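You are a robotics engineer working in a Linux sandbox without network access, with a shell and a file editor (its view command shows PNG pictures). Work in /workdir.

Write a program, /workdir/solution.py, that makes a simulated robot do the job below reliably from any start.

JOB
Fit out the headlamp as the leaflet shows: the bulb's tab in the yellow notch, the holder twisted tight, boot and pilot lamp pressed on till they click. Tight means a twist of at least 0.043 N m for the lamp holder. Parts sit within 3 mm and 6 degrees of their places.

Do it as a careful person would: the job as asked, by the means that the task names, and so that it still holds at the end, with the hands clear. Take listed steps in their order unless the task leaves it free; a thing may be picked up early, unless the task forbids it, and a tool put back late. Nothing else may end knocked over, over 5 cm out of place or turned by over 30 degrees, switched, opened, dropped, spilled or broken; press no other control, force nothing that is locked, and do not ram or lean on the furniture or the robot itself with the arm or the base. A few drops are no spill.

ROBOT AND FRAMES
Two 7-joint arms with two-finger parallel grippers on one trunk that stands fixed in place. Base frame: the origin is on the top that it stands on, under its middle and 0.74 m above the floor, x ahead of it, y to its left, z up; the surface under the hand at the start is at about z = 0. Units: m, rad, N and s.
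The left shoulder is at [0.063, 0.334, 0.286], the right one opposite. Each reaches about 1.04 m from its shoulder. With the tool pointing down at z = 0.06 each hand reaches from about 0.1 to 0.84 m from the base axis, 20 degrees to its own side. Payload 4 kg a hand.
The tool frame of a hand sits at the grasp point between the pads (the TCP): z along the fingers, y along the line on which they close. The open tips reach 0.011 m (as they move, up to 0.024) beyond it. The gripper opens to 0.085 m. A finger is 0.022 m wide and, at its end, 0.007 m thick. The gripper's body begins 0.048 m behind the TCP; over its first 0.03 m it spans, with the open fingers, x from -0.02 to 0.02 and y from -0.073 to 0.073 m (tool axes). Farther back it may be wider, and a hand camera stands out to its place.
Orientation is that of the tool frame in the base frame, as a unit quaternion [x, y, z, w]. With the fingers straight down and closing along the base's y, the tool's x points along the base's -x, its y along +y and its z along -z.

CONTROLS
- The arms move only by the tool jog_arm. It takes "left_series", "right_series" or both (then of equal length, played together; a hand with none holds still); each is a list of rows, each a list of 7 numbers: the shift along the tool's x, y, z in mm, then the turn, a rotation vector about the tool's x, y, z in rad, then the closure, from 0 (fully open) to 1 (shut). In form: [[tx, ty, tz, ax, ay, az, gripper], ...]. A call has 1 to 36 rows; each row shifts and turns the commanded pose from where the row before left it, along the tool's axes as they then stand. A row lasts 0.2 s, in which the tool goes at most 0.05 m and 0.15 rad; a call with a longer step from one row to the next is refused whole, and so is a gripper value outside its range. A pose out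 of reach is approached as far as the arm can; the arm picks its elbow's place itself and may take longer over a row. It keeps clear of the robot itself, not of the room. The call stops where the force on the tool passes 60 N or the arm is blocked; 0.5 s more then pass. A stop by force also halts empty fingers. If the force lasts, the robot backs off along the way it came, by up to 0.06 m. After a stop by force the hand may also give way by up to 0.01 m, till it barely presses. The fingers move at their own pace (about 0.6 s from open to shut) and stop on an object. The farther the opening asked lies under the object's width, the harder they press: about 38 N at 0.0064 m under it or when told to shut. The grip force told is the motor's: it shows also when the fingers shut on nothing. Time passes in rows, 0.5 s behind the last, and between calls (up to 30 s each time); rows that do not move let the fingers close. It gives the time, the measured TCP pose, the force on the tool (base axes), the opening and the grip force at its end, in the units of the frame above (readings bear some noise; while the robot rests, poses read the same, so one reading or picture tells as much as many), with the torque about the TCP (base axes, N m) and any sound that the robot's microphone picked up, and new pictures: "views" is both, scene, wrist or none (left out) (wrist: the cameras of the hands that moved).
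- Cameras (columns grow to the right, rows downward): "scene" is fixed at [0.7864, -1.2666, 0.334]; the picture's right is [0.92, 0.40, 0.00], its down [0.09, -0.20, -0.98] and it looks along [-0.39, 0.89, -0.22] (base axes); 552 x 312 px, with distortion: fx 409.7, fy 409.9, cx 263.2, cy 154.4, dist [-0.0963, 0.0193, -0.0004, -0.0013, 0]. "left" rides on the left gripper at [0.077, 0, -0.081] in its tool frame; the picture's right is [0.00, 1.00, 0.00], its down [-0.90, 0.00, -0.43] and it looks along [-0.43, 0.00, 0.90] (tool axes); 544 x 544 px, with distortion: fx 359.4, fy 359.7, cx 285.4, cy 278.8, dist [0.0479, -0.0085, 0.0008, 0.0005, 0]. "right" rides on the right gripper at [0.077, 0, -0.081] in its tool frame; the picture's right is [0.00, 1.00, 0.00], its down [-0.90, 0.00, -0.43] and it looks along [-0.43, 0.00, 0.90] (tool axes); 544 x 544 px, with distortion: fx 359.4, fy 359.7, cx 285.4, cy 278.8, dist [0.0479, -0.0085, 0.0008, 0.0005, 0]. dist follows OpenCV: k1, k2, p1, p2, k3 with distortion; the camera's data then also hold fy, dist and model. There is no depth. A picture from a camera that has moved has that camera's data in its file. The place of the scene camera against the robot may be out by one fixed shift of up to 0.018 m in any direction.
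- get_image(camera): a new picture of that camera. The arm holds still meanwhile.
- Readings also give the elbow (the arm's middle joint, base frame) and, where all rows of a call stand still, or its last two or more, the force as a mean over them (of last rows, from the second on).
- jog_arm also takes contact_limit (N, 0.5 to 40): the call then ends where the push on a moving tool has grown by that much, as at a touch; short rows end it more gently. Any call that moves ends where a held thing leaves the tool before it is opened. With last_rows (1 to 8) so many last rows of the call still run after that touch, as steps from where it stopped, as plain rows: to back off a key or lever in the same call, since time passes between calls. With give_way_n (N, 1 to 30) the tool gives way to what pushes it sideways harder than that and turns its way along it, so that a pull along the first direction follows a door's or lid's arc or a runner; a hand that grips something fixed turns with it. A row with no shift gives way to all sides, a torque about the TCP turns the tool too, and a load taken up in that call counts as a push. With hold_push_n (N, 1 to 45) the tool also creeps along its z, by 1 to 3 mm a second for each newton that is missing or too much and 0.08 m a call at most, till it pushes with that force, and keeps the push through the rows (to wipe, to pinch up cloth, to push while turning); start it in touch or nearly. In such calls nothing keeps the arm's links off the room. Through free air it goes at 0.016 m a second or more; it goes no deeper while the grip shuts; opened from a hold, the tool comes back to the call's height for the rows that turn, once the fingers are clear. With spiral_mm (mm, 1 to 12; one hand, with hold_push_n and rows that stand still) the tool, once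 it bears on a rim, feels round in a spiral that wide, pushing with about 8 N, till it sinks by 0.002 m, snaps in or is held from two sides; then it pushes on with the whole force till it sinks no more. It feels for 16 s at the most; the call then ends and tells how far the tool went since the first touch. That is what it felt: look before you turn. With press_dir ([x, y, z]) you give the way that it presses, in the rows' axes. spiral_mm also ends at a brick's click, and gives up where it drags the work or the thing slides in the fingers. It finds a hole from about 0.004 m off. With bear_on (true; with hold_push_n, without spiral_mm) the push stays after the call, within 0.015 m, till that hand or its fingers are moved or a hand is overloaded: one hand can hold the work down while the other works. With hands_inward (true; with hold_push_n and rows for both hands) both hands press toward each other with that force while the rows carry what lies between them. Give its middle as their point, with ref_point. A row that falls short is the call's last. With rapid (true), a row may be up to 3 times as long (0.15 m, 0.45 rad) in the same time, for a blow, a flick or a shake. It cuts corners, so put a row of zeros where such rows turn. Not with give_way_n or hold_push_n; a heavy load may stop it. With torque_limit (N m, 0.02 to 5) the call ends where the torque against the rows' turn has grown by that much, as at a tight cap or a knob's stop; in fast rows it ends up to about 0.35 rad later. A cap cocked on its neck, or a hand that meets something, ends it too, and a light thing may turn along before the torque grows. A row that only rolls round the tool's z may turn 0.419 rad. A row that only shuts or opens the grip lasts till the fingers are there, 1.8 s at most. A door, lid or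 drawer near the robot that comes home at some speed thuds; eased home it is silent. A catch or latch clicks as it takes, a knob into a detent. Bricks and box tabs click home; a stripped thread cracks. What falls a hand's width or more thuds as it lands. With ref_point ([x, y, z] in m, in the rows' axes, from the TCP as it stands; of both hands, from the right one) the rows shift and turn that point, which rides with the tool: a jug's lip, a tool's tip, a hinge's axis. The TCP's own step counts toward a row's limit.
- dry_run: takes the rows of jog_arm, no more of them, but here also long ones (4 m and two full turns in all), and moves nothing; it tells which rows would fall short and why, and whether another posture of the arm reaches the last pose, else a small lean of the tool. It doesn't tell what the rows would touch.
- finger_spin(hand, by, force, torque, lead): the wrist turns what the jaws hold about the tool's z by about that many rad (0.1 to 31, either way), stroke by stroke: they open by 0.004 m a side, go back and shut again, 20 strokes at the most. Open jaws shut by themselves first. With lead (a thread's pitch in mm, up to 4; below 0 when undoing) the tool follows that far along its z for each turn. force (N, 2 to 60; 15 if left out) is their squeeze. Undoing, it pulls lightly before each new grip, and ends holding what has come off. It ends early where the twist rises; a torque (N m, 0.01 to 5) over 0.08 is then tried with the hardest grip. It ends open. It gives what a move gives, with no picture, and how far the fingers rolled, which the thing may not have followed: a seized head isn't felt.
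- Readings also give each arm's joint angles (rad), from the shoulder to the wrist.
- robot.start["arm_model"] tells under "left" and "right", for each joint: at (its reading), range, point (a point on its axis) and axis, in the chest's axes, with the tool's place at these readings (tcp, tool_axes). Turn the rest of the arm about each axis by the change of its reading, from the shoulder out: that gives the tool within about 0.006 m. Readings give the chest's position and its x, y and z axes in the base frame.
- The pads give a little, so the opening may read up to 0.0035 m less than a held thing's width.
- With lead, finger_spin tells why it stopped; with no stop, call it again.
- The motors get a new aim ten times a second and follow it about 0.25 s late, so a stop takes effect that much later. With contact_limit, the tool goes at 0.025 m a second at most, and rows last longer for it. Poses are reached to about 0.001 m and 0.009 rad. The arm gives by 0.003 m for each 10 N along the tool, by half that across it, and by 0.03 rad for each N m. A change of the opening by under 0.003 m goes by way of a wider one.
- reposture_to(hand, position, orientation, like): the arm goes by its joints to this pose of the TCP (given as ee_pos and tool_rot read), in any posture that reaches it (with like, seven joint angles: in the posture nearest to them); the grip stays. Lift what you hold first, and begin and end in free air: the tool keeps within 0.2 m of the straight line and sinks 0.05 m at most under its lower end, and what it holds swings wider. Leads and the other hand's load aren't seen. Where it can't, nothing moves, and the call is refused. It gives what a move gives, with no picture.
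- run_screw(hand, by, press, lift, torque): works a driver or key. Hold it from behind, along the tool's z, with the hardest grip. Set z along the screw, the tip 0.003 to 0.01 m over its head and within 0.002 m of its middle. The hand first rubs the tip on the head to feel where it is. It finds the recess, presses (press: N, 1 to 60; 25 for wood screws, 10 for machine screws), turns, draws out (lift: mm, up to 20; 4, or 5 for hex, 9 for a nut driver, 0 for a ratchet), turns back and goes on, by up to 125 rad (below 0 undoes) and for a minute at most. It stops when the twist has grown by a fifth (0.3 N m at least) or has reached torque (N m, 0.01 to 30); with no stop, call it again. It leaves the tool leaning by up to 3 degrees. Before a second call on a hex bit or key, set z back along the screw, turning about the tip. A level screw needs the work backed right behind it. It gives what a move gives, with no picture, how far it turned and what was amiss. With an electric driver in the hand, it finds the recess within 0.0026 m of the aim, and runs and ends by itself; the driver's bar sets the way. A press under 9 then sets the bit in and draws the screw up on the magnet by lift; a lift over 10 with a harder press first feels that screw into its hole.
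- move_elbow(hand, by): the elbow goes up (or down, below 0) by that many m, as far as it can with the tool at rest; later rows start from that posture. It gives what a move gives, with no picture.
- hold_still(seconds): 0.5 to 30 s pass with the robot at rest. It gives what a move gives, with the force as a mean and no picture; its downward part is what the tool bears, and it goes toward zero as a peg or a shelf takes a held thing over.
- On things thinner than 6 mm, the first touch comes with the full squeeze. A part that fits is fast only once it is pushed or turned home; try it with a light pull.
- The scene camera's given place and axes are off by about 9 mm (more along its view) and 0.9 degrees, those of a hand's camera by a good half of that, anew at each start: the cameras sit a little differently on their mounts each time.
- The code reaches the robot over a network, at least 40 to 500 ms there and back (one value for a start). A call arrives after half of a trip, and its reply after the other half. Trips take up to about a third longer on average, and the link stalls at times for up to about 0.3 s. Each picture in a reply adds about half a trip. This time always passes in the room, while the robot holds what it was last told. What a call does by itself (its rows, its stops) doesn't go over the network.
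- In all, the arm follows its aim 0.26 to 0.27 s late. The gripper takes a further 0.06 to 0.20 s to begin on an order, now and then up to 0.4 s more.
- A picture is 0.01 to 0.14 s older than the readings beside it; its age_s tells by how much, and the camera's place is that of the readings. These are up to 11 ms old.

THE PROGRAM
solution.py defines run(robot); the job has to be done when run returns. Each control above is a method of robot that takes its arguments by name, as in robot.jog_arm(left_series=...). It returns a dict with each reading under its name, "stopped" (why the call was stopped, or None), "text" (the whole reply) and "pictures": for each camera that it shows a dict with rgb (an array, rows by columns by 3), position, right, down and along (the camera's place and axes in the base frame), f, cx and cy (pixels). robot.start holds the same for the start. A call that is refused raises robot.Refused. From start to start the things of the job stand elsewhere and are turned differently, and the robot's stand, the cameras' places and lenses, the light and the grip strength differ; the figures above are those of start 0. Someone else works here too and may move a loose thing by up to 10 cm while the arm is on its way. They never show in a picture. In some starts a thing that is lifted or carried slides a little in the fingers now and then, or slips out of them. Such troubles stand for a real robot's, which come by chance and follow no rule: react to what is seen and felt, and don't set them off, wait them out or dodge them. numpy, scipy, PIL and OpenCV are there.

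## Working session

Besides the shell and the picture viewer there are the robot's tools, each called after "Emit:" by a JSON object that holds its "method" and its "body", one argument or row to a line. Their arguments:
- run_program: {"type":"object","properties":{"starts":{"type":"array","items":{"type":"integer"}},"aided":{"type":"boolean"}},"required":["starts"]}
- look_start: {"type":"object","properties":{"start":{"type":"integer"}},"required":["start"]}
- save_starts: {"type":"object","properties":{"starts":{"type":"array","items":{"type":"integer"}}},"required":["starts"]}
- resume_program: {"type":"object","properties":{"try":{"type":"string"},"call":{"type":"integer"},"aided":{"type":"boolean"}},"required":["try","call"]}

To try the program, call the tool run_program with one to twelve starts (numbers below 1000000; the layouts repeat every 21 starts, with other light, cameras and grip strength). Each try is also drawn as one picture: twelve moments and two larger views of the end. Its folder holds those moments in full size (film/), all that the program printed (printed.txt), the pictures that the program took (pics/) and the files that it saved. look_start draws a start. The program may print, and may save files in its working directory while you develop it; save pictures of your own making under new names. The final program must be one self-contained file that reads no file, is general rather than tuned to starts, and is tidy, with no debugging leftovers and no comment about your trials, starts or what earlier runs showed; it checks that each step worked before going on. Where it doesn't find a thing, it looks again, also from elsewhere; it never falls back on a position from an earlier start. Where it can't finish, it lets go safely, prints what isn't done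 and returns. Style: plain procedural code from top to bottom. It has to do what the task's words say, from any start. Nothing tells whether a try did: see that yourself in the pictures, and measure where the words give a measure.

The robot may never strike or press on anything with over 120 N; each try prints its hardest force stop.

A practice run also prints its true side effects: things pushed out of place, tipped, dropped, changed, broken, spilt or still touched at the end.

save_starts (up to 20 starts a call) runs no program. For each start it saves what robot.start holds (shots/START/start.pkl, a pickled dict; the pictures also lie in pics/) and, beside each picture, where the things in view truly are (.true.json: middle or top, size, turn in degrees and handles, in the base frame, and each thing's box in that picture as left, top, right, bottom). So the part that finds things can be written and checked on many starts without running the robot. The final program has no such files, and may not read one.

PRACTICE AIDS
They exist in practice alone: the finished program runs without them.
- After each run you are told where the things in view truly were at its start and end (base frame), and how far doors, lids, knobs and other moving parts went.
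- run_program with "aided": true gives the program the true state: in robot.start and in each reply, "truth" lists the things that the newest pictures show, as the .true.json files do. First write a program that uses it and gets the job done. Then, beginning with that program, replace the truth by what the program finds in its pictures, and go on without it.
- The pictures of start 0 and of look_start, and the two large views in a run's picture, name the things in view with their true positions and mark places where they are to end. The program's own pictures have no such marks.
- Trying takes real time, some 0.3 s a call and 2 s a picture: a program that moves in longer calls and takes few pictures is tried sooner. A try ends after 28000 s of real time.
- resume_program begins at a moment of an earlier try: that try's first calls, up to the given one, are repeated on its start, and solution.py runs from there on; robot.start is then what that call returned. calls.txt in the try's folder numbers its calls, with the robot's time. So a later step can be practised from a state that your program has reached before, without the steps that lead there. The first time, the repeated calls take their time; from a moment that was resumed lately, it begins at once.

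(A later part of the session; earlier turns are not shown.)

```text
start 16: the program ran to its end; ended at 131 s after 124 calls; force stops 0; side effects: none; picture: runs/011_start16/film.png
truly, at the start (base frame, m): headlamp middle [0.474, -0.502, 0.036], turned -45.0 degrees; headlamp bulb middle [0.623, -0.477, 0.026], turned 162.0 degrees; lamp holder middle [0.417, -0.683, 0.02], turned 172.0 degrees; dust boot middle [0.607, -0.703, 0.015], turned -117.0 degrees; pilot lamp middle [0.351, -0.342, 0.019], turned 90.0 degrees; lamp block middle [0.397, -0.334, 0.02], turned -30.0 degrees; leaflet middle [0.621, -0.26, 0.133], turned -48.0 degrees
truly, at the end (base frame, m): headlamp middle [0.475, -0.502, 0.036], turned -47.0 degrees; lamp holder middle [0.475, -0.502, 0.079], turned -52.0 degrees; dust boot middle [0.475, -0.502, 0.07], turned -129.0 degrees; pilot lamp middle [0.509, -0.539, 0.064], turned -6.0 degrees; lamp block middle [0.409, -0.338, 0.02], turned -28.0 degrees; leaflet middle [0.621, -0.26, 0.133], turned -48.0 degrees
349, -0.342, 0.132] 78.0 3 0.113 intool [-1.5 -0.5 28.3]
move err [-0.2 -0.2  0.3] [ 4.  0. -3.] t 122.7 p [ 510.6 -540.1  185.3] yaw 132.8 z [-0.     0.004] F [0.2, -0.2, -0.5] M [0.02, 0.01, 0.0] op 0.0156 27.7 j [-0.5, 0.6, -0.0, 1.5, 0.0, 1.1, -0.4] 
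   TRUTH pilot lamp/over adlamp [0.475, -0.502, 0.036] -47.0 0 0.003 intool [-51.6   0.6 149.5]
   TRUTH pilot lamp/over t lamp [0.509, -0.539, 0.156] -6.0 3 0.137 intool [-1.8  0.5 29.3]
move err [-0.1 -1.   1.1] [ 3. -3. -1.] t 123.8 p [ 510.7 -540.9  114.4] yaw 133.0 z [0.003 0.003] F [0.3, -0.3, -0.5] M [-0.02, -0.01, 0.0] op 0.0156 27.7 j [-0.5, 0.6, -0.0, 1.6, 0.0, 0.9, -0.4] 
move err [-0.3 -0.5 -0.6] [ 4. -2. -1.] t 124.6 p [ 510.5 -540.4  112.7] yaw 133.0 z [0.002 0.004] F [-0.5, -0.3, 0.1] M [-0.04, 0.04, -0.01] op 0.0156 27.2 j [-0.5, 0.6, -0.0, 1.6, 0.0, 0.9, -0.4] 
   TRUTH pilot lamp/near adlamp [0.475, -0.502, 0.036] -47.0 0 0.003 intool [-52.2   0.1  76.8]
   TRUTH pilot lamp/near t lamp [0.509, -0.539, 0.084] -6.0 3 0.065 intool [-2.   0.2 28.7]
still {'hold_push_n': 11} t 127.3 p [ 510.9 -540.3   92.1] yaw 133.0 z [0.002 0.004] F [-2.0, 0.4, 12.5] M [0.15, 0.18, -0.03] op 0.0156 27.5 j [-0.5, 0.7, -0.0, 1.6, 0.0, 0.8, -0.4] ['heard: snap']
grip t 128.7 p [ 510.8 -540.3   92. ] yaw 133.0 z [0.002 0.004] F [0.0, 0.0, -0.6] M [-0.03, 0.03, -0.06] op 0.0305 0.0 j [-0.5, 0.7, -0.0, 1.6, 0.0, 0.8, -0.4] 
   TRUTH pilot lamp/open adlamp [0.475, -0.502, 0.036] -47.0 0 0.003 intool [-52.3   0.3  56.1]
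   TRUTH pilot lamp/open t lamp [0.509, -0.539, 0.064] -6.0 0 0.045 intool [-2.1  0.5 28. ]
move err [ 0.5  1.1 -5.3] [-1. -2. -0.] t 129.8 p [ 511.3 -539.2  144.7] yaw 133.0 z [0.003 0.003] F [-0.7, 0.1, -0.4] M [0.01, 0.02, -0.01] op 0.0305 0.1 j [-0.5, 0.6, -0.0, 1.6, 0.0, 1.0, -0.4] 
   TRUTH pilot lamp/up adlamp [0.475, -0.502, 0.036] -47.0 0 0.003 intool [-52.    1.7 108.7]
   TRUTH pilot lamp/up t lamp [0.509, -0.539, 0.064] -6.0 0 0.045 intool [-1.7  1.9 80.7]
move err [-1.6 -1.   0.4] [ 0.  5. -1.] t 131.4 p [ 473.4 -503.   170.4] yaw 157.4 z [ 0.133 -0.057] F [-0.7, -0.7, -1.0] M [0.0, -0.01, 0.01] op 0.0305 0.1 j [-0.5, 0.4, -0.2, 1.9, 0.1, 0.7, -0.1] 
   TRUTH final p bulb [0.475, -0.503, 0.059] -54.0 0 0.033 intool [-14.7  -0.8 110.4]
   TRUTH final holder [0.475, -0.502, 0.079] -52.0 0 0.059 intool [-12.1  -1.7  90.6]
   TRUTH final t boot [0.475, -0.502, 0.07] -129.0 0 0.055 intool [-13.5  -1.7  99.5]
   TRUTH final t lamp [0.509, -0.539, 0.064] -6.0 0 0.045 intool [ 30.8  19.4 112.1]

start 20: the program ran to its end; ended at 128 s after 119 calls; force stops 0; side effects: none; picture: runs/011_start20/film.png
truly, at the start (base frame, m): headlamp middle [0.482, -0.51, 0.036], turned -45.0 degrees; headlamp bulb middle [0.426, -0.361, 0.026], turned 128.0 degrees; lamp holder middle [0.36, -0.629, 0.02], turned 171.0 degrees; dust boot middle [0.589, -0.606, 0.015], turned -30.0 degrees; pilot lamp middle [0.203, -0.423, 0.019], turned 83.0 degrees; lamp block middle [0.311, -0.382, 0.02], turned -45.0 degrees; leaflet middle [0.688, -0.347, 0.133], turned -36.0 degrees
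truly, at the end (base frame, m): headlamp middle [0.483, -0.51, 0.036], turned -45.0 degrees; lamp holder middle [0.483, -0.51, 0.08], turned 36.0 degrees; dust boot middle [0.483, -0.51, 0.07], turned -58.0 degrees; pilot lamp middle [0.518, -0.546, 0.064], turned 49.0 degrees; lamp block middle [0.311, -0.382, 0.02], turned -45.0 degrees; leaflet middle [0.688, -0.347, 0.133], turned -36.0 degrees
 -0.3 31.2]
move err [ 0.2  0.4 -1.2] [2. 9. 0.] t 117.8 p [ 521.6 -547.4  183.8] yaw 135.0 z [-0.269  0.262] F [0.3, 0.8, -0.1] M [0.03, 0.06, -0.01] op 0.0161 28.9 j [-0.4, 0.9, 0.2, 1.0, -0.3, 1.7, -0.2] 
   TRUTH pilot lamp/over adlamp [0.483, -0.51, 0.036] -45.0 0 0.003 intool [  5.8   0.1 157.2]
   TRUTH pilot lamp/over t lamp [0.518, -0.544, 0.152] 49.0 1 0.134 intool [ 7.4 -0.  31.3]
move err [ 1.8 -0.7  1.6] [1. 7. 0.] t 119.1 p [ 523.2 -548.5  117.7] yaw 135.0 z [-0.268  0.262] F [0.1, 0.4, 0.6] M [0.01, -0.03, 0.01] op 0.0161 29.2 j [-0.4, 0.9, 0.2, 1.1, -0.3, 1.5, -0.1] 
move err [-0.1 -0.8  0.7] [-1.  8.  1.] t 120.0 p [ 521.3 -548.6  116.8] yaw 135.0 z [-0.268  0.26 ] F [0.5, 0.9, 0.5] M [0.02, 0.03, 0.0] op 0.0161 28.7 j [-0.4, 0.9, 0.2, 1.1, -0.3, 1.5, -0.1] 
   TRUTH pilot lamp/near adlamp [0.483, -0.51, 0.036] -45.0 0 0.003 intool [-20.3  -0.7  95.3]
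   TRUTH pilot lamp/near t lamp [0.518, -0.546, 0.085] 49.0 1 0.067 intool [ 8.   0.3 31.1]
still {'hold_push_n': 11, 'press_dir': [0.36909239068459576, 0.0, 0.9293927087828535]} t 122.9 p [ 521.4 -548.5   95.3] yaw 135.0 z [-0.268  0.262] F [-4.0, 1.1, 12.0] M [0.04, 0.02, -0.01] op 0.0161 29.0 j [-0.4, 1.0, 0.2, 1.1, -0.3, 1.5, -0.1] ['heard: snap']
grip t 124.5 p [ 521.4 -548.5   95.3] yaw 135.0 z [-0.268  0.262] F [0.4, 1.0, -1.3] M [0.01, 0.02, -0.02] op 0.0298 0.1 j [-0.4, 1.0, 0.2, 1.1, -0.3, 1.5, -0.1] 
   TRUTH pilot lamp/open adlamp [0.483, -0.51, 0.036] -45.0 0 0.003 intool [-28.2  -0.3  75.3]
   TRUTH pilot lamp/open t lamp [0.518, -0.546, 0.064] 49.0 0 0.045 intool [ 7.8  0.5 30.6]
move err [-1.   0.9 -5.6] [-1. -2. -0.] t 125.9 p [ 520.4 -547.6  144.4] yaw 135.0 z [-0.266  0.261] F [-0.3, 1.2, -0.4] M [-0.04, 0.01, 0.0] op 0.0298 0.1 j [-0.4, 0.9, 0.2, 1.1, -0.3, 1.6, -0.2] 
   TRUTH pilot lamp/up adlamp [0.483, -0.51, 0.036] -45.0 0 0.003 intool [ -8.8  -0.5 120.4]
   TRUTH pilot lamp/up t lamp [0.518, -0.546, 0.064] 49.0 0 0.045 intool [27.3  0.3 75.7]
move err [ 0.6 -0.1 -0.2] [-2. -1. -4.] t 127.9 p [ 483.6 -510.1  169.8] yaw 156.7 z [ 0.138 -0.061] F [0.0, 0.6, -0.4] M [0.04, -0.05, 0.04] op 0.0298 0.1 j [-0.3, 0.4, 0.2, 1.8, -0.1, 0.8, 0.1] 
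   TRUTH final p bulb [0.481, -0.512, 0.059] -41.0 0 0.033 intool [-18.3   2.6 109.3]
   TRUTH final holder [0.483, -0.51, 0.08] 36.0 0 0.06 intool [-14.1   0.   88.7]
   TRUTH final t boot [0.483, -0.51, 0.07] -58.0 0 0.055 intool [-15.6  -0.   98.6]
   TRUTH final t lamp [0.518, -0.546, 0.064] 49.0 0 0.045 intool [ 29.3  19.2 111.5]
```

```bash
ls -ld --time-style=full-iso /workdir/runs/011* | cut -c30-
```

```text
 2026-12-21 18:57:08.079258089 +0000 /workdir/runs/011_start10
 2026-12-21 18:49:07.791237959 +0000 /workdir/runs/011_start11
 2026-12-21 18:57:26.031258842 +0000 /workdir/runs/011_start12
 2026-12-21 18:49:29.527238870 +0000 /workdir/runs/011_start13
 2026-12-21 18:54:35.907251712 +0000 /workdir/runs/011_start15
 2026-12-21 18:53:00.415247709 +0000 /workdir/runs/011_start16
 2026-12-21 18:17:27.363158308 +0000 /workdir/runs/011_start2
 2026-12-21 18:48:26.999236250 +0000 /workdir/runs/011_start20
 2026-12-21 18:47:56.267234962 +0000 /workdir/runs/011_start3
 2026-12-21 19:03:26.619273955 +0000 /workdir/runs/011_start4
 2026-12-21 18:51:50.991244800 +0000 /workdir/runs/011_start7
 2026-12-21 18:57:23.435258733 +0000 /workdir/runs/011_start8
```

```bash
cd /workdir; ls; ls runs | tail -20; cat dev/lib1.py
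```

```text
dev
pics
runs
shots
show.py
solution.py
start0
tmp
tools.py
004_start0
005_start0
006_start0
006_start6
007_start0
008_start0
009_start0
010_start0
011_start10
011_start11
011_start12
011_start13
011_start15
011_start16
011_start2
011_start20
011_start3
011_start4
011_start7
011_start8
import numpy as np, cv2, pickle, math
from scipy.spatial.transform import Rotation as Rot
np.set_printoptions(suppress=True,linewidth=200,precision=4)
CAM_P=np.array([0.077,0,-0.081])
CAM_R=np.array([[0,1,0],[-0.9027,0,-0.4302],[-0.4302,0,0.9027]]).T
class S: pass
st=S(); st.log=[]
def init(robot,hand):
    st.robot=robot; st.hand=hand; st.r=robot.start; st.grip=0.0; sync()
    st.T={t['name']:t for t in robot.start.get('truth',[])}
def rd(k): return st.r[st.hand+'_'+k]
def pose(): return np.array(rd('ee_pos')),Rot.from_quat(rd('tool_rot')).as_matrix()
def sync(): st.cmd=pose()
def down(yaw): return Rot.from_euler('z',yaw).as_matrix()@np.diag([-1.,1,-1])
def base_xy(): return np.array([0.06,-0.33 if st.hand=='right' else 0.33])
def azim(p): d=np.array(p[:2])-base_xy(); return math.atan2(d[1],d[0])
def yaw_of(R):
    q=Rot.from_matrix(R@np.diag([-1.,1,-1])).as_quat(); return 2*math.atan2(q[2],q[3])
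def wrapto(a,lo): return (a-lo)%(2*np.pi)+lo
def ori(yaw,pitch=0,roll=0): return Rot.from_euler('ZYX',[yaw,pitch,roll]).as_matrix()@np.diag([-1.,1,-1])
def rows_to(p0,R0,p,R,grip,step=0.04,astep=0.14):
    j7=rd('joint angles')[6]*(1 if st.hand=='right' else -1)
    y0=wrapto(yaw_of(R0),azim(p0)+j7); y1=wrapto(yaw_of(R),azim(p))
    l0=Rot.from_matrix(down(y0).T@R0).as_rotvec(); l1=Rot.from_matrix(down(y1).T@R).as_rotvec()
    n=max(1,int(math.ceil(max(np.linalg.norm(p-p0)/step,math.hypot(y1-y0,np.linalg.norm(l1-l0))/astep))))
    rows=[];Rc=R0
    for i in range(1,n+1):
        t=i/n; Rn=down(y0+(y1-y0)*t)@Rot.from_rotvec(l0+(l1-l0)*t).as_matrix()
        rows.append([round(float(v),6) for v in [*(Rc.T@(p-p0)/n*1000),*Rot.from_matrix(Rc.T@Rn).as_rotvec(),grip]]); Rc=Rn
    return rows
SKIP=('left_','right_','chest','time_s')
def report(tag):
    r=st.r; p,R=pose()
    extra=[l for l in r['text'].split('\n') if not l.startswith(SKIP) and 'joints allow' not in l and not l.startswith('truth')]
    print(tag,'t',r['time_s'],'p',np.round(p*1000,1),'yaw %.1f'%np.degrees(yaw_of(R)),'z',np.round(R[:2,2],3),'F',rd('ft_force'),'M',rd('ft_torque'),'op',rd('opening'),rd('gripper_force'),'j',np.round(rd('joint angles'),1).tolist(),extra if extra else '')
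def jog(rows,**kw):
    st.r=st.robot.jog_arm(**{st.hand+'_series':rows},**kw); return st.r
def move(p,R=None,grip=None,step=0.04,astep=0.14,**kw):
    if grip is not None: st.grip=grip
    if R is None: R=st.cmd[1]
    p=np.array(p,float)
    rows=rows_to(*st.cmd,p,R,st.grip,step,astep)
    while len(rows)>36:
        jog(rows[:36]); rows=rows[36:]
    jog(rows,**kw); st.cmd=(p,R)
    q,Q=pose()
    if st.r['stopped'] or np.linalg.norm(q-p)>0.003: sync()
    else: st.cmd=((p+q)/2,R)
    report('move err %s %s'%(np.round((q-p)*1000,1),np.round(Rot.from_matrix(Q@R.T).as_rotvec()*1000)))
    return st.r
def settle(p,R=None,tol=0.00035,n=8):
    p=np.array(p,float); move(p,R)
    for i in range(n):
        e=pose()[0]-p
        if np.linalg.norm(e[:2])<tol: break
        d=-0.3*e; jog([[*map(float,st.cmd[1].T@d*1000),0,0,0,st.grip]]); print('   settle',np.round((pose()[0]-p)*1000,1))
def grip(w,n=1):
    st.grip=float(np.clip(1-w/0.085,0,1)); jog([[0,0,0,0,0,0,st.grip]]*n); report('grip')
def still(n,**kw):
    jog([[0,0,0,0,0,0,st.grip]]*n,**kw); sync(); report('still %s'%kw)
def view(target,yaw,pitch,d,roll=0):
    R=ori(yaw,pitch,roll); C=R@CAM_R
    return np.array(target)-C[:,2]*d-R@CAM_P,R
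def snap(name,cam=None,show=()):
    r=st.robot.get_image(camera=cam or st.hand)
    p=dict(list(r['pictures'].values())[0]); p['png']=cv2.imencode('.png',p.pop('rgb'))[1]
    st.log.append(dict(name=name,pic=p,truth=r.get('truth'),r={k:v for k,v in st.r.items() if k not in('pictures','truth')},hand=st.hand))
    for t in r.get('truth',[]):
        st.T[t['name']]=t
        if t['name'] in show: print('   TRUTH',name,t['name'][-6:],t['centre'],t['yaw'],t['tilt'],t['foot_top_z'][0],'intool',np.round(pose()[1].T@(t['centre']-pose()[0])*1000,1))
    return r
def dump(): pickle.dump(st.log,open('log.pkl','wb'))
```

```bash
cd /workdir; cat dev/e1.py; cat tools.py
```

```text
def unit(a): return np.array([math.cos(a),math.sin(a),0])
UP=np.array([0,0,1.])
def where(n):
    t=st.T[n]; c=np.array([*t['centre'][:2],t['foot_top_z'][0]]); y=np.radians(t['yaw'])
    if n=='headlamp bulb': c=c-0.0015*unit(y-np.pi/2)
    return c,y
def lean_for(c):
    r=np.linalg.norm(c[:2]-base_xy())
    if r<0.27: return -math.asin((0.285-r)/0.31)
    if r>0.66: return math.asin((r-0.64)/0.31)
    return 0.
def clear_cost(c,yaw,name):
    cost=0
    for n,t in st.T.items():
        if n==name or 'foot_top_z' not in t: continue
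        y=np.radians(t['yaw']); ex,ey=unit(y),unit(y+np.pi/2)
        pts=[c+unit(yaw+np.pi/2)*s*0.04+UP*0.02 for s in(-1,1)]+[c-unit(yaw)*0.11+UP*0.09]
        for q in pts:
            if q[2]>t['foot_top_z'][1]+0.01: continue
            d=q-t['centre']; h=np.array(t['size'][:2])/2
            e=np.abs([d@ex,d@ey])-h
            if n=='leaflet' and d@ey<0: e[1]+=0.45*q[2]
            cost+=max(0,0.025-np.linalg.norm(np.maximum(e,0)))*200
    return cost
def tip(w): return 0.024-0.057*(1-math.sqrt(1-min(0.8,max(0,w/2-0.005)/0.057)**2))
GR={'headlamp bulb':(0.015,0.0455,0.0065,0.04),'lamp holder':(0.027,0.024,0.0075,0.055),'dust boot':(0.048,0.013,0.007,0.072),'pilot lamp':(0.016,0.031,0.008,0.04)}
def grasp_point(n,c,R,lean):
    w,h,D,op=GR[n]; b=abs(lean); u=0.009*math.sin(b); s=(D-(0.011-u)*math.sin(b))/math.cos(b)
    return c+UP*h-R@np.array([u*np.sign(-lean),0,tip(w)-s])
def elbow_up():
    if abs(rd('joint angles')[2])>0.55:
        st.r=st.robot.move_elbow(hand=st.hand,by=0.3); report('elbow')
def pick(n,show):
    w,h,D,op=GR[n]
    c,y=where(n); az=azim(c); lean=lean_for(c)
    R=ori(az+np.pi,lean); p=grasp_point(n,c,R,lean)
    move([*(p[:2]+0.02*unit(az)[:2]*(-1 if lean>0 else 1)),0.15],R,grip=1-op/0.085); snap(n+'/look1',show=show)
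    c,y=where(n)
    if st.T[n]['tilt']>10:
        for k in (-0.7,0.7):
            move([*p[:2],0.11],ori(az+np.pi+k,lean)); snap(n+'/lying',show=show)
        move([*p[:2],0.15]); return None
    best=[]
    for d in np.radians(np.arange(-140,141,10) if lean==0 else np.arange(-30,31,10)):
        yaw=az+np.pi+d; cost=0.2*d*d+clear_cost(c,yaw,n)
        if n=='headlamp bulb':
            off=wrapto(yaw+np.pi-(y-np.pi/2),-np.pi); H,hy=where('headlamp')
            cost+=0.6*abs(off)+3*max(0,abs(wrapto(hy+np.pi/2+off-azim(H)-np.pi,-np.pi))-2.6)
        best.append((cost,yaw))
    yaw=min(best)[1]; R=ori(yaw,lean)
    for i in range(3):
        p=grasp_point(n,c,R,lean)
        move([*p[:2],0.14],R) if i or abs(yaw-az-np.pi)>0.6 else None
        move(p+UP*0.04,R); snap(n+'/look2',show=show)
        c2,y=where(n)
        if np.linalg.norm(c2-c)<0.003: break
        print('MOVED',n,c,c2); c=c2; move(pose()[0]+UP*0.05)
    move(p,R,step=0.012,contact_limit=4); snap(n+'/at',show=show)
    grip(w-0.008); snap(n+'/held',show=show)
    q,Q=pose(); c,y=where(n)
    held=Q.T@(c-q)
    move([*q[:2],0.16]); snap(n+'/lift',show=show)
    return held,lean,y-yaw
def carry(n,g,target,yaw,show):
    held,lean,_=g; R=ori(yaw,lean); p=target()-R@held
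    move([*(p[:2]+0.04*unit(yaw)[:2]*0),0.185],R); snap(n+'/over',show=show)
    if rd('opening')<GR[n][0]-0.005: print('DROPPED',n); return False
    return True
def lower(n,g,foot,show):
    held,lean,_=g; R=st.cmd[1]; p=foot-R@held
    move(p,R)
    if np.linalg.norm((pose()[0]-p)[:2])>0.0009: move(p,R)
    snap(n+'/near',show=show)
def push(f,rows):
    kw={} if abs(st.cmd[1][2,2])>0.999 else dict(press_dir=[float(v) for v in st.cmd[1].T@-UP])
    try: still(rows,hold_push_n=f,**kw)
    except st.robot.Refused as e: print('REFUSED',e); move(pose()[0]-UP*0.03,step=0.001,contact_limit=f)
def leave(n,show,w):
    grip(w); snap(n+'/open',show=show)
    move([*pose()[0][:2],0.15]); snap(n+'/up',show=show)
def run(robot):
    try: job(robot)
    finally: dump()
def job(robot):
    T={t['name']:t for t in robot.start['truth']}
    init(robot,'left' if T['headlamp']['centre'][1]>0 else 'right')
    H,hy=where('headlamp'); az=azim(H); sg=1 if st.hand=='right' else -1
    for k,(d,z,pt) in enumerate([(-130,0.27,0),(-78,0.22,0.15),(-26,0.27,0),(26,0.22,0.15),(78,0.27,0),(130,0.22,0.15)]):
        yaw=az+np.pi+sg*np.radians(d)
        move([*H[:2],z],ori(yaw,pt)); snap('survey%d'%k)
        if k==2: elbow_up()
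    move([*H[:2],0.15],ori(az+np.pi+sg*0.8,0.15)); snap('neck')
    for n in ['headlamp bulb','lamp holder','dust boot','pilot lamp']:
        show=('headlamp',n)
        for attempt in range(2):
            g=pick(n,show)
            if g is None: break
            H,hy=where('headlamp')
            def target():
                H,hy=where('headlamp')
                return np.array([*H[:2],0])+(0.0503*unit(hy) if n=='pilot lamp' else 0)
            if n=='headlamp bulb': yaw=hy-g[2]
            elif n=='lamp holder':
                yaw=hy+np.radians(176)-g[2]
                if abs(wrapto(yaw-azim(H)-np.pi,-np.pi))>2.7: yaw=azim(H)+np.pi
            else: yaw=hy+np.pi
            if carry(n,g,target,yaw,show): break
            grip(0.06); snap(n+'/lost',show=show); g=None
        if g is None: continue
        if n=='headlamp bulb':
            lower(n,g,target()+UP*0.072,show); lower(n,g,target()+UP*0.044,show); push(4,10); leave(n,show,0.03)
        elif n=='lamp holder':
            lower(n,g,target()+UP*0.088,show); lower(n,g,target()+UP*0.073,show); push(7,9); snap(n+'/set',show=show)
            grip(0.05); move([*H[:2],0.135]); 
            R=ori(azim(H)+np.radians(285)); move([*H[:2],0.135],R); snap(n+'/loose',show=show)
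            c,_=where(n); move(grasp_point(n,c,R,0),step=0.012,contact_limit=4); grip(0.019); snap(n+'/regrip',show=show)
            jog([[0,0,0,0,0,0,st.grip]]*2+[[0,0,0,0,0,0.2,st.grip]]*14,hold_push_n=7,torque_limit=0.12); sync(); report('twist'); snap(n+'/tw',show=show)
            if not st.r['stopped']:
                jog([[0,0,0,0,0,0.025,st.grip]]*24,hold_push_n=7,torque_limit=0.07); sync(); report('twist'); snap(n+'/tw',show=show)
            still(3)
            for i in range(3):
                jog([[0,0,0,0,0,0.02,st.grip]]+[[0,0,0,0,0,0,st.grip]]*3,hold_push_n=7); sync(); report('more'); snap(n+'/more',show=show)
            leave(n,show,0.05)
        elif n=='dust boot':
            lower(n,g,target()+UP*0.101,show); lower(n,g,target()+UP*0.076,show); push(12,10); leave(n,show,0.07)
        else:
            lower(n,g,target()+UP*0.066,show); push(11,10); leave(n,show,0.03)
        elbow_up()
    move([*H[:2],0.17],ori(azim(H)+np.pi,0.15)); snap('final',show=GR)
import numpy as np, cv2, pickle, json, glob
from PIL import Image
def montage(ims, cols, path, scale=1.0, labels=None):
    h=max(i.shape[0] for i in ims); w=max(i.shape[1] for i in ims)
    rows=(len(ims)+cols-1)//cols
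    out=np.zeros((rows*h,cols*w,3),np.uint8)
    for k,i in enumerate(ims):
        if i.ndim==2: i=np.dstack([i]*3)
        i=np.ascontiguousarray(i).copy()
        if labels: cv2.putText(i,str(labels[k]),(4,18),0,0.6,(255,255,0),2)
        r,c=divmod(k,cols); out[r*h:r*h+i.shape[0],c*w:c*w+i.shape[1]]=i
    if scale!=1: out=cv2.resize(out,None,fx=scale,fy=scale,interpolation=cv2.INTER_AREA if scale<1 else cv2.INTER_CUBIC)
    Image.fromarray(out).save(path)
def load(s): return pickle.load(open(f'/workdir/shots/{s}/start.pkl','rb'))
def proj(p,X):
    X=np.atleast_2d(X)-np.array(p['position'])
    R=np.array([p['right'],p['down'],p['along']])
    c=X@R.T; x=c[:,0]/c[:,2]; y=c[:,1]/c[:,2]
    k1,k2,p1,p2,k3=p['dist']; r2=x*x+y*y; g=1+k1*r2+k2*r2*r2+k3*r2**3
    xd=x*g+2*p1*x*y+p2*(r2+2*x*x); yd=y*g+p1*(r2+2*y*y)+2*p2*x*y
    return np.c_[p['f']*xd+p['cx'],p['fy']*yd+p['cy']]
def truth(s,c='scene'): return {x['name']:x for x in json.load(open(f'/workdir/shots/{s}/pics/000_{c}.true.json'))['things']}
```

```bash
cd /workdir/runs; grep -H -E "MOVED|DROPPED|REFUSED|crack|thud|heard" 011_*/printed.txt | sed -E 's/ p \[.*\] op/ op/' | cut -c1-260
```

```text
011_start10/printed.txt:MOVED lamp holder [ 0.288 -0.515  0.   ] [ 0.24  -0.452  0.   ]
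011_start10/printed.txt:still {'hold_push_n': 12} t 160.3 op 0.0477 32.5 j [-0.8, 0.7, -0.6, 1.8, 0.6, 0.8, -0.9] ['heard: snap']
011_start10/printed.txt:still {'hold_push_n': 11} t 188.4 op 0.0159 28.4 j [-0.7, 0.7, -0.4, 1.7, 0.3, 0.8, -0.6] ['heard: snap']
011_start11/printed.txt:MOVED headlamp bulb [ 0.3447 -0.6123  0.    ] [ 0.2866 -0.5874  0.001 ]
011_start11/printed.txt:DROPPED lamp holder
011_start11/printed.txt:still {'hold_push_n': 12, 'press_dir': [-0.18168542826489653, 0.0, 0.9833567029090722]} t 88.3 op 0.0474 38.8 j [-0.3, 0.5, 0.1, 2.0, 0.1, 0.5, -0.7] ['heard: snap']
011_start11/printed.txt:still {'hold_push_n': 11, 'press_dir': [0.27308366336088646, -0.0006985875120976703, 0.9619900336182728]} t 109.5 op 0.0161 31.8 j [-0.5, 0.8, -0.0, 1.3, -0.1, 1.2, -0.3] ['heard: snap']
011_start12/printed.txt:MOVED lamp holder [ 0.621 -0.643  0.   ] [ 0.633 -0.711  0.   ]
011_start12/printed.txt:still {'hold_push_n': 12} t 145.9 op 0.048 32.3 j [-0.3, 0.6, 0.2, 1.8, -0.2, 0.7, -0.3] ['heard: snap']
011_start12/printed.txt:still {'hold_push_n': 11} t 170.4 op 0.0158 20.7 j [-0.3, 0.7, 0.2, 1.6, -0.2, 0.8, -0.3] ['heard: snap']
011_start13/printed.txt:MOVED lamp holder [ 0.569 -0.677  0.   ] [ 0.619 -0.661  0.   ]
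011_start13/printed.txt:MOVED lamp holder [ 0.619 -0.661  0.   ] [ 0.624 -0.66   0.   ]
011_start13/printed.txt:still {'hold_push_n': 12} t 107.1 op 0.0482 41.5 j [-0.3, 0.6, 0.1, 1.8, -0.1, 0.7, -0.3] ['heard: snap']
011_start13/printed.txt:still {'hold_push_n': 11} t 124.4 op 0.0161 28.1 j [-0.3, 0.7, 0.1, 1.6, -0.1, 0.8, -0.3] ['heard: snap']
011_start15/printed.txt:still {'hold_push_n': 12} t 140.2 op 0.0483 30.0 j [-0.2, 0.6, 0.2, 1.8, -0.2, 0.7, -0.2] ['heard: snap']
011_start15/printed.txt:still {'hold_push_n': 11, 'press_dir': [0.0754195052662083, -3.469446951953614e-18, 0.9971518932566898]} t 165.8 op 0.0158 26.9 j [-0.3, 0.7, 0.2, 1.6, -0.2, 1.0, -0.2] ['heard: snap']
011_start16/printed.txt:still {'hold_push_n': 12, 'press_dir': [-0.07119675216833002, 0.0, 0.9974622912575096]} t 107.2 op 0.048 40.1 j [-0.4, 0.6, -0.0, 1.9, 0.1, 0.6, -0.5] ['heard: snap']
011_start16/printed.txt:still {'hold_push_n': 11} t 127.3 op 0.0156 27.5 j [-0.5, 0.7, -0.0, 1.6, 0.0, 0.8, -0.4] ['heard: snap']
011_start2/printed.txt:still {'hold_push_n': 12, 'press_dir': [-0.187443359960036, -1.3877787807814457e-17, 0.9822754129096849]} t 147.6 op 0.0479 23.2 j [0.3, 0.7, 0.5, 1.8, -0.3, 0.6, -0.5] ['heard: snap']
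011_start2/printed.txt:still {'hold_push_n': 11, 'press_dir': [0.11248478111799055, -0.0031187462640018745, 0.9936485532815809]} t 173.3 op 0.0156 15.3 j [-0.0, 0.9, 0.4, 1.3, -0.4, 1.2, -0.3] ['heard: snap']
011_start20/printed.txt:still {'hold_push_n': 12} t 103.0 op 0.0478 37.1 j [-0.3, 0.6, 0.2, 1.8, -0.2, 0.8, -0.2] ['heard: snap']
011_start20/printed.txt:still {'hold_push_n': 11, 'press_dir': [0.36909239068459576, 0.0, 0.9293927087828535]} t 122.9 op 0.0161 29.0 j [-0.4, 1.0, 0.2, 1.1, -0.3, 1.5, -0.1] ['heard: snap']
011_start3/printed.txt:still {'hold_push_n': 12, 'press_dir': [-0.0866473761068634, -0.003573190859437473, 0.996232635743719]} t 88.5 op 0.0483 22.8 j [-0.3, 0.6, 0.1, 1.9, -0.0, 0.6, -0.5] ['heard: snap']
011_start3/printed.txt:still {'hold_push_n': 11} t 105.7 op 0.0161 23.0 j [-0.4, 0.7, 0.1, 1.6, -0.0, 0.8, -0.3] ['heard: snap']
011_start4/printed.txt:still {'hold_push_n': 12, 'press_dir': [-0.25961405747731137, 0.00011801911909728457, 0.9657124454161575]} t 166.4 op 0.0476 29.3 j [-0.3, 0.5, 0.1, 2.1, 0.2, 0.3, -0.7] ['heard: snap']
011_start4/printed.txt:still {'hold_push_n': 11} t 195.5 op 0.016 30.1 j [-0.4, 0.7, -0.0, 1.6, 0.0, 0.8, -0.4] ['heard: snap']
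011_start7/printed.txt:still {'hold_push_n': 12, 'press_dir': [-0.2320813632644026, 1.3877787807814457e-17, 0.9726963764841198]} t 101.0 op 0.0482 32.2 j [-0.1, 0.5, 0.2, 2.0, -0.0, 0.4, -0.4] ['heard: snap']
011_start7/printed.txt:still {'hold_push_n': 11} t 120.1 op 0.0157 21.3 j [-0.3, 0.7, 0.2, 1.6, -0.2, 0.9, -0.2] ['heard: snap']
011_start8/printed.txt:still {'hold_push_n': 12} t 138.8 op 0.0482 42.8 j [-0.3, 0.6, 0.2, 1.8, -0.2, 0.7, -0.2] ['heard: snap']
011_start8/printed.txt:still {'hold_push_n': 11} t 165.2 op 0.0159 26.9 j [-0.3, 0.7, 0.2, 1.6, -0.2, 0.8, -0.2] ['heard: snap']
```

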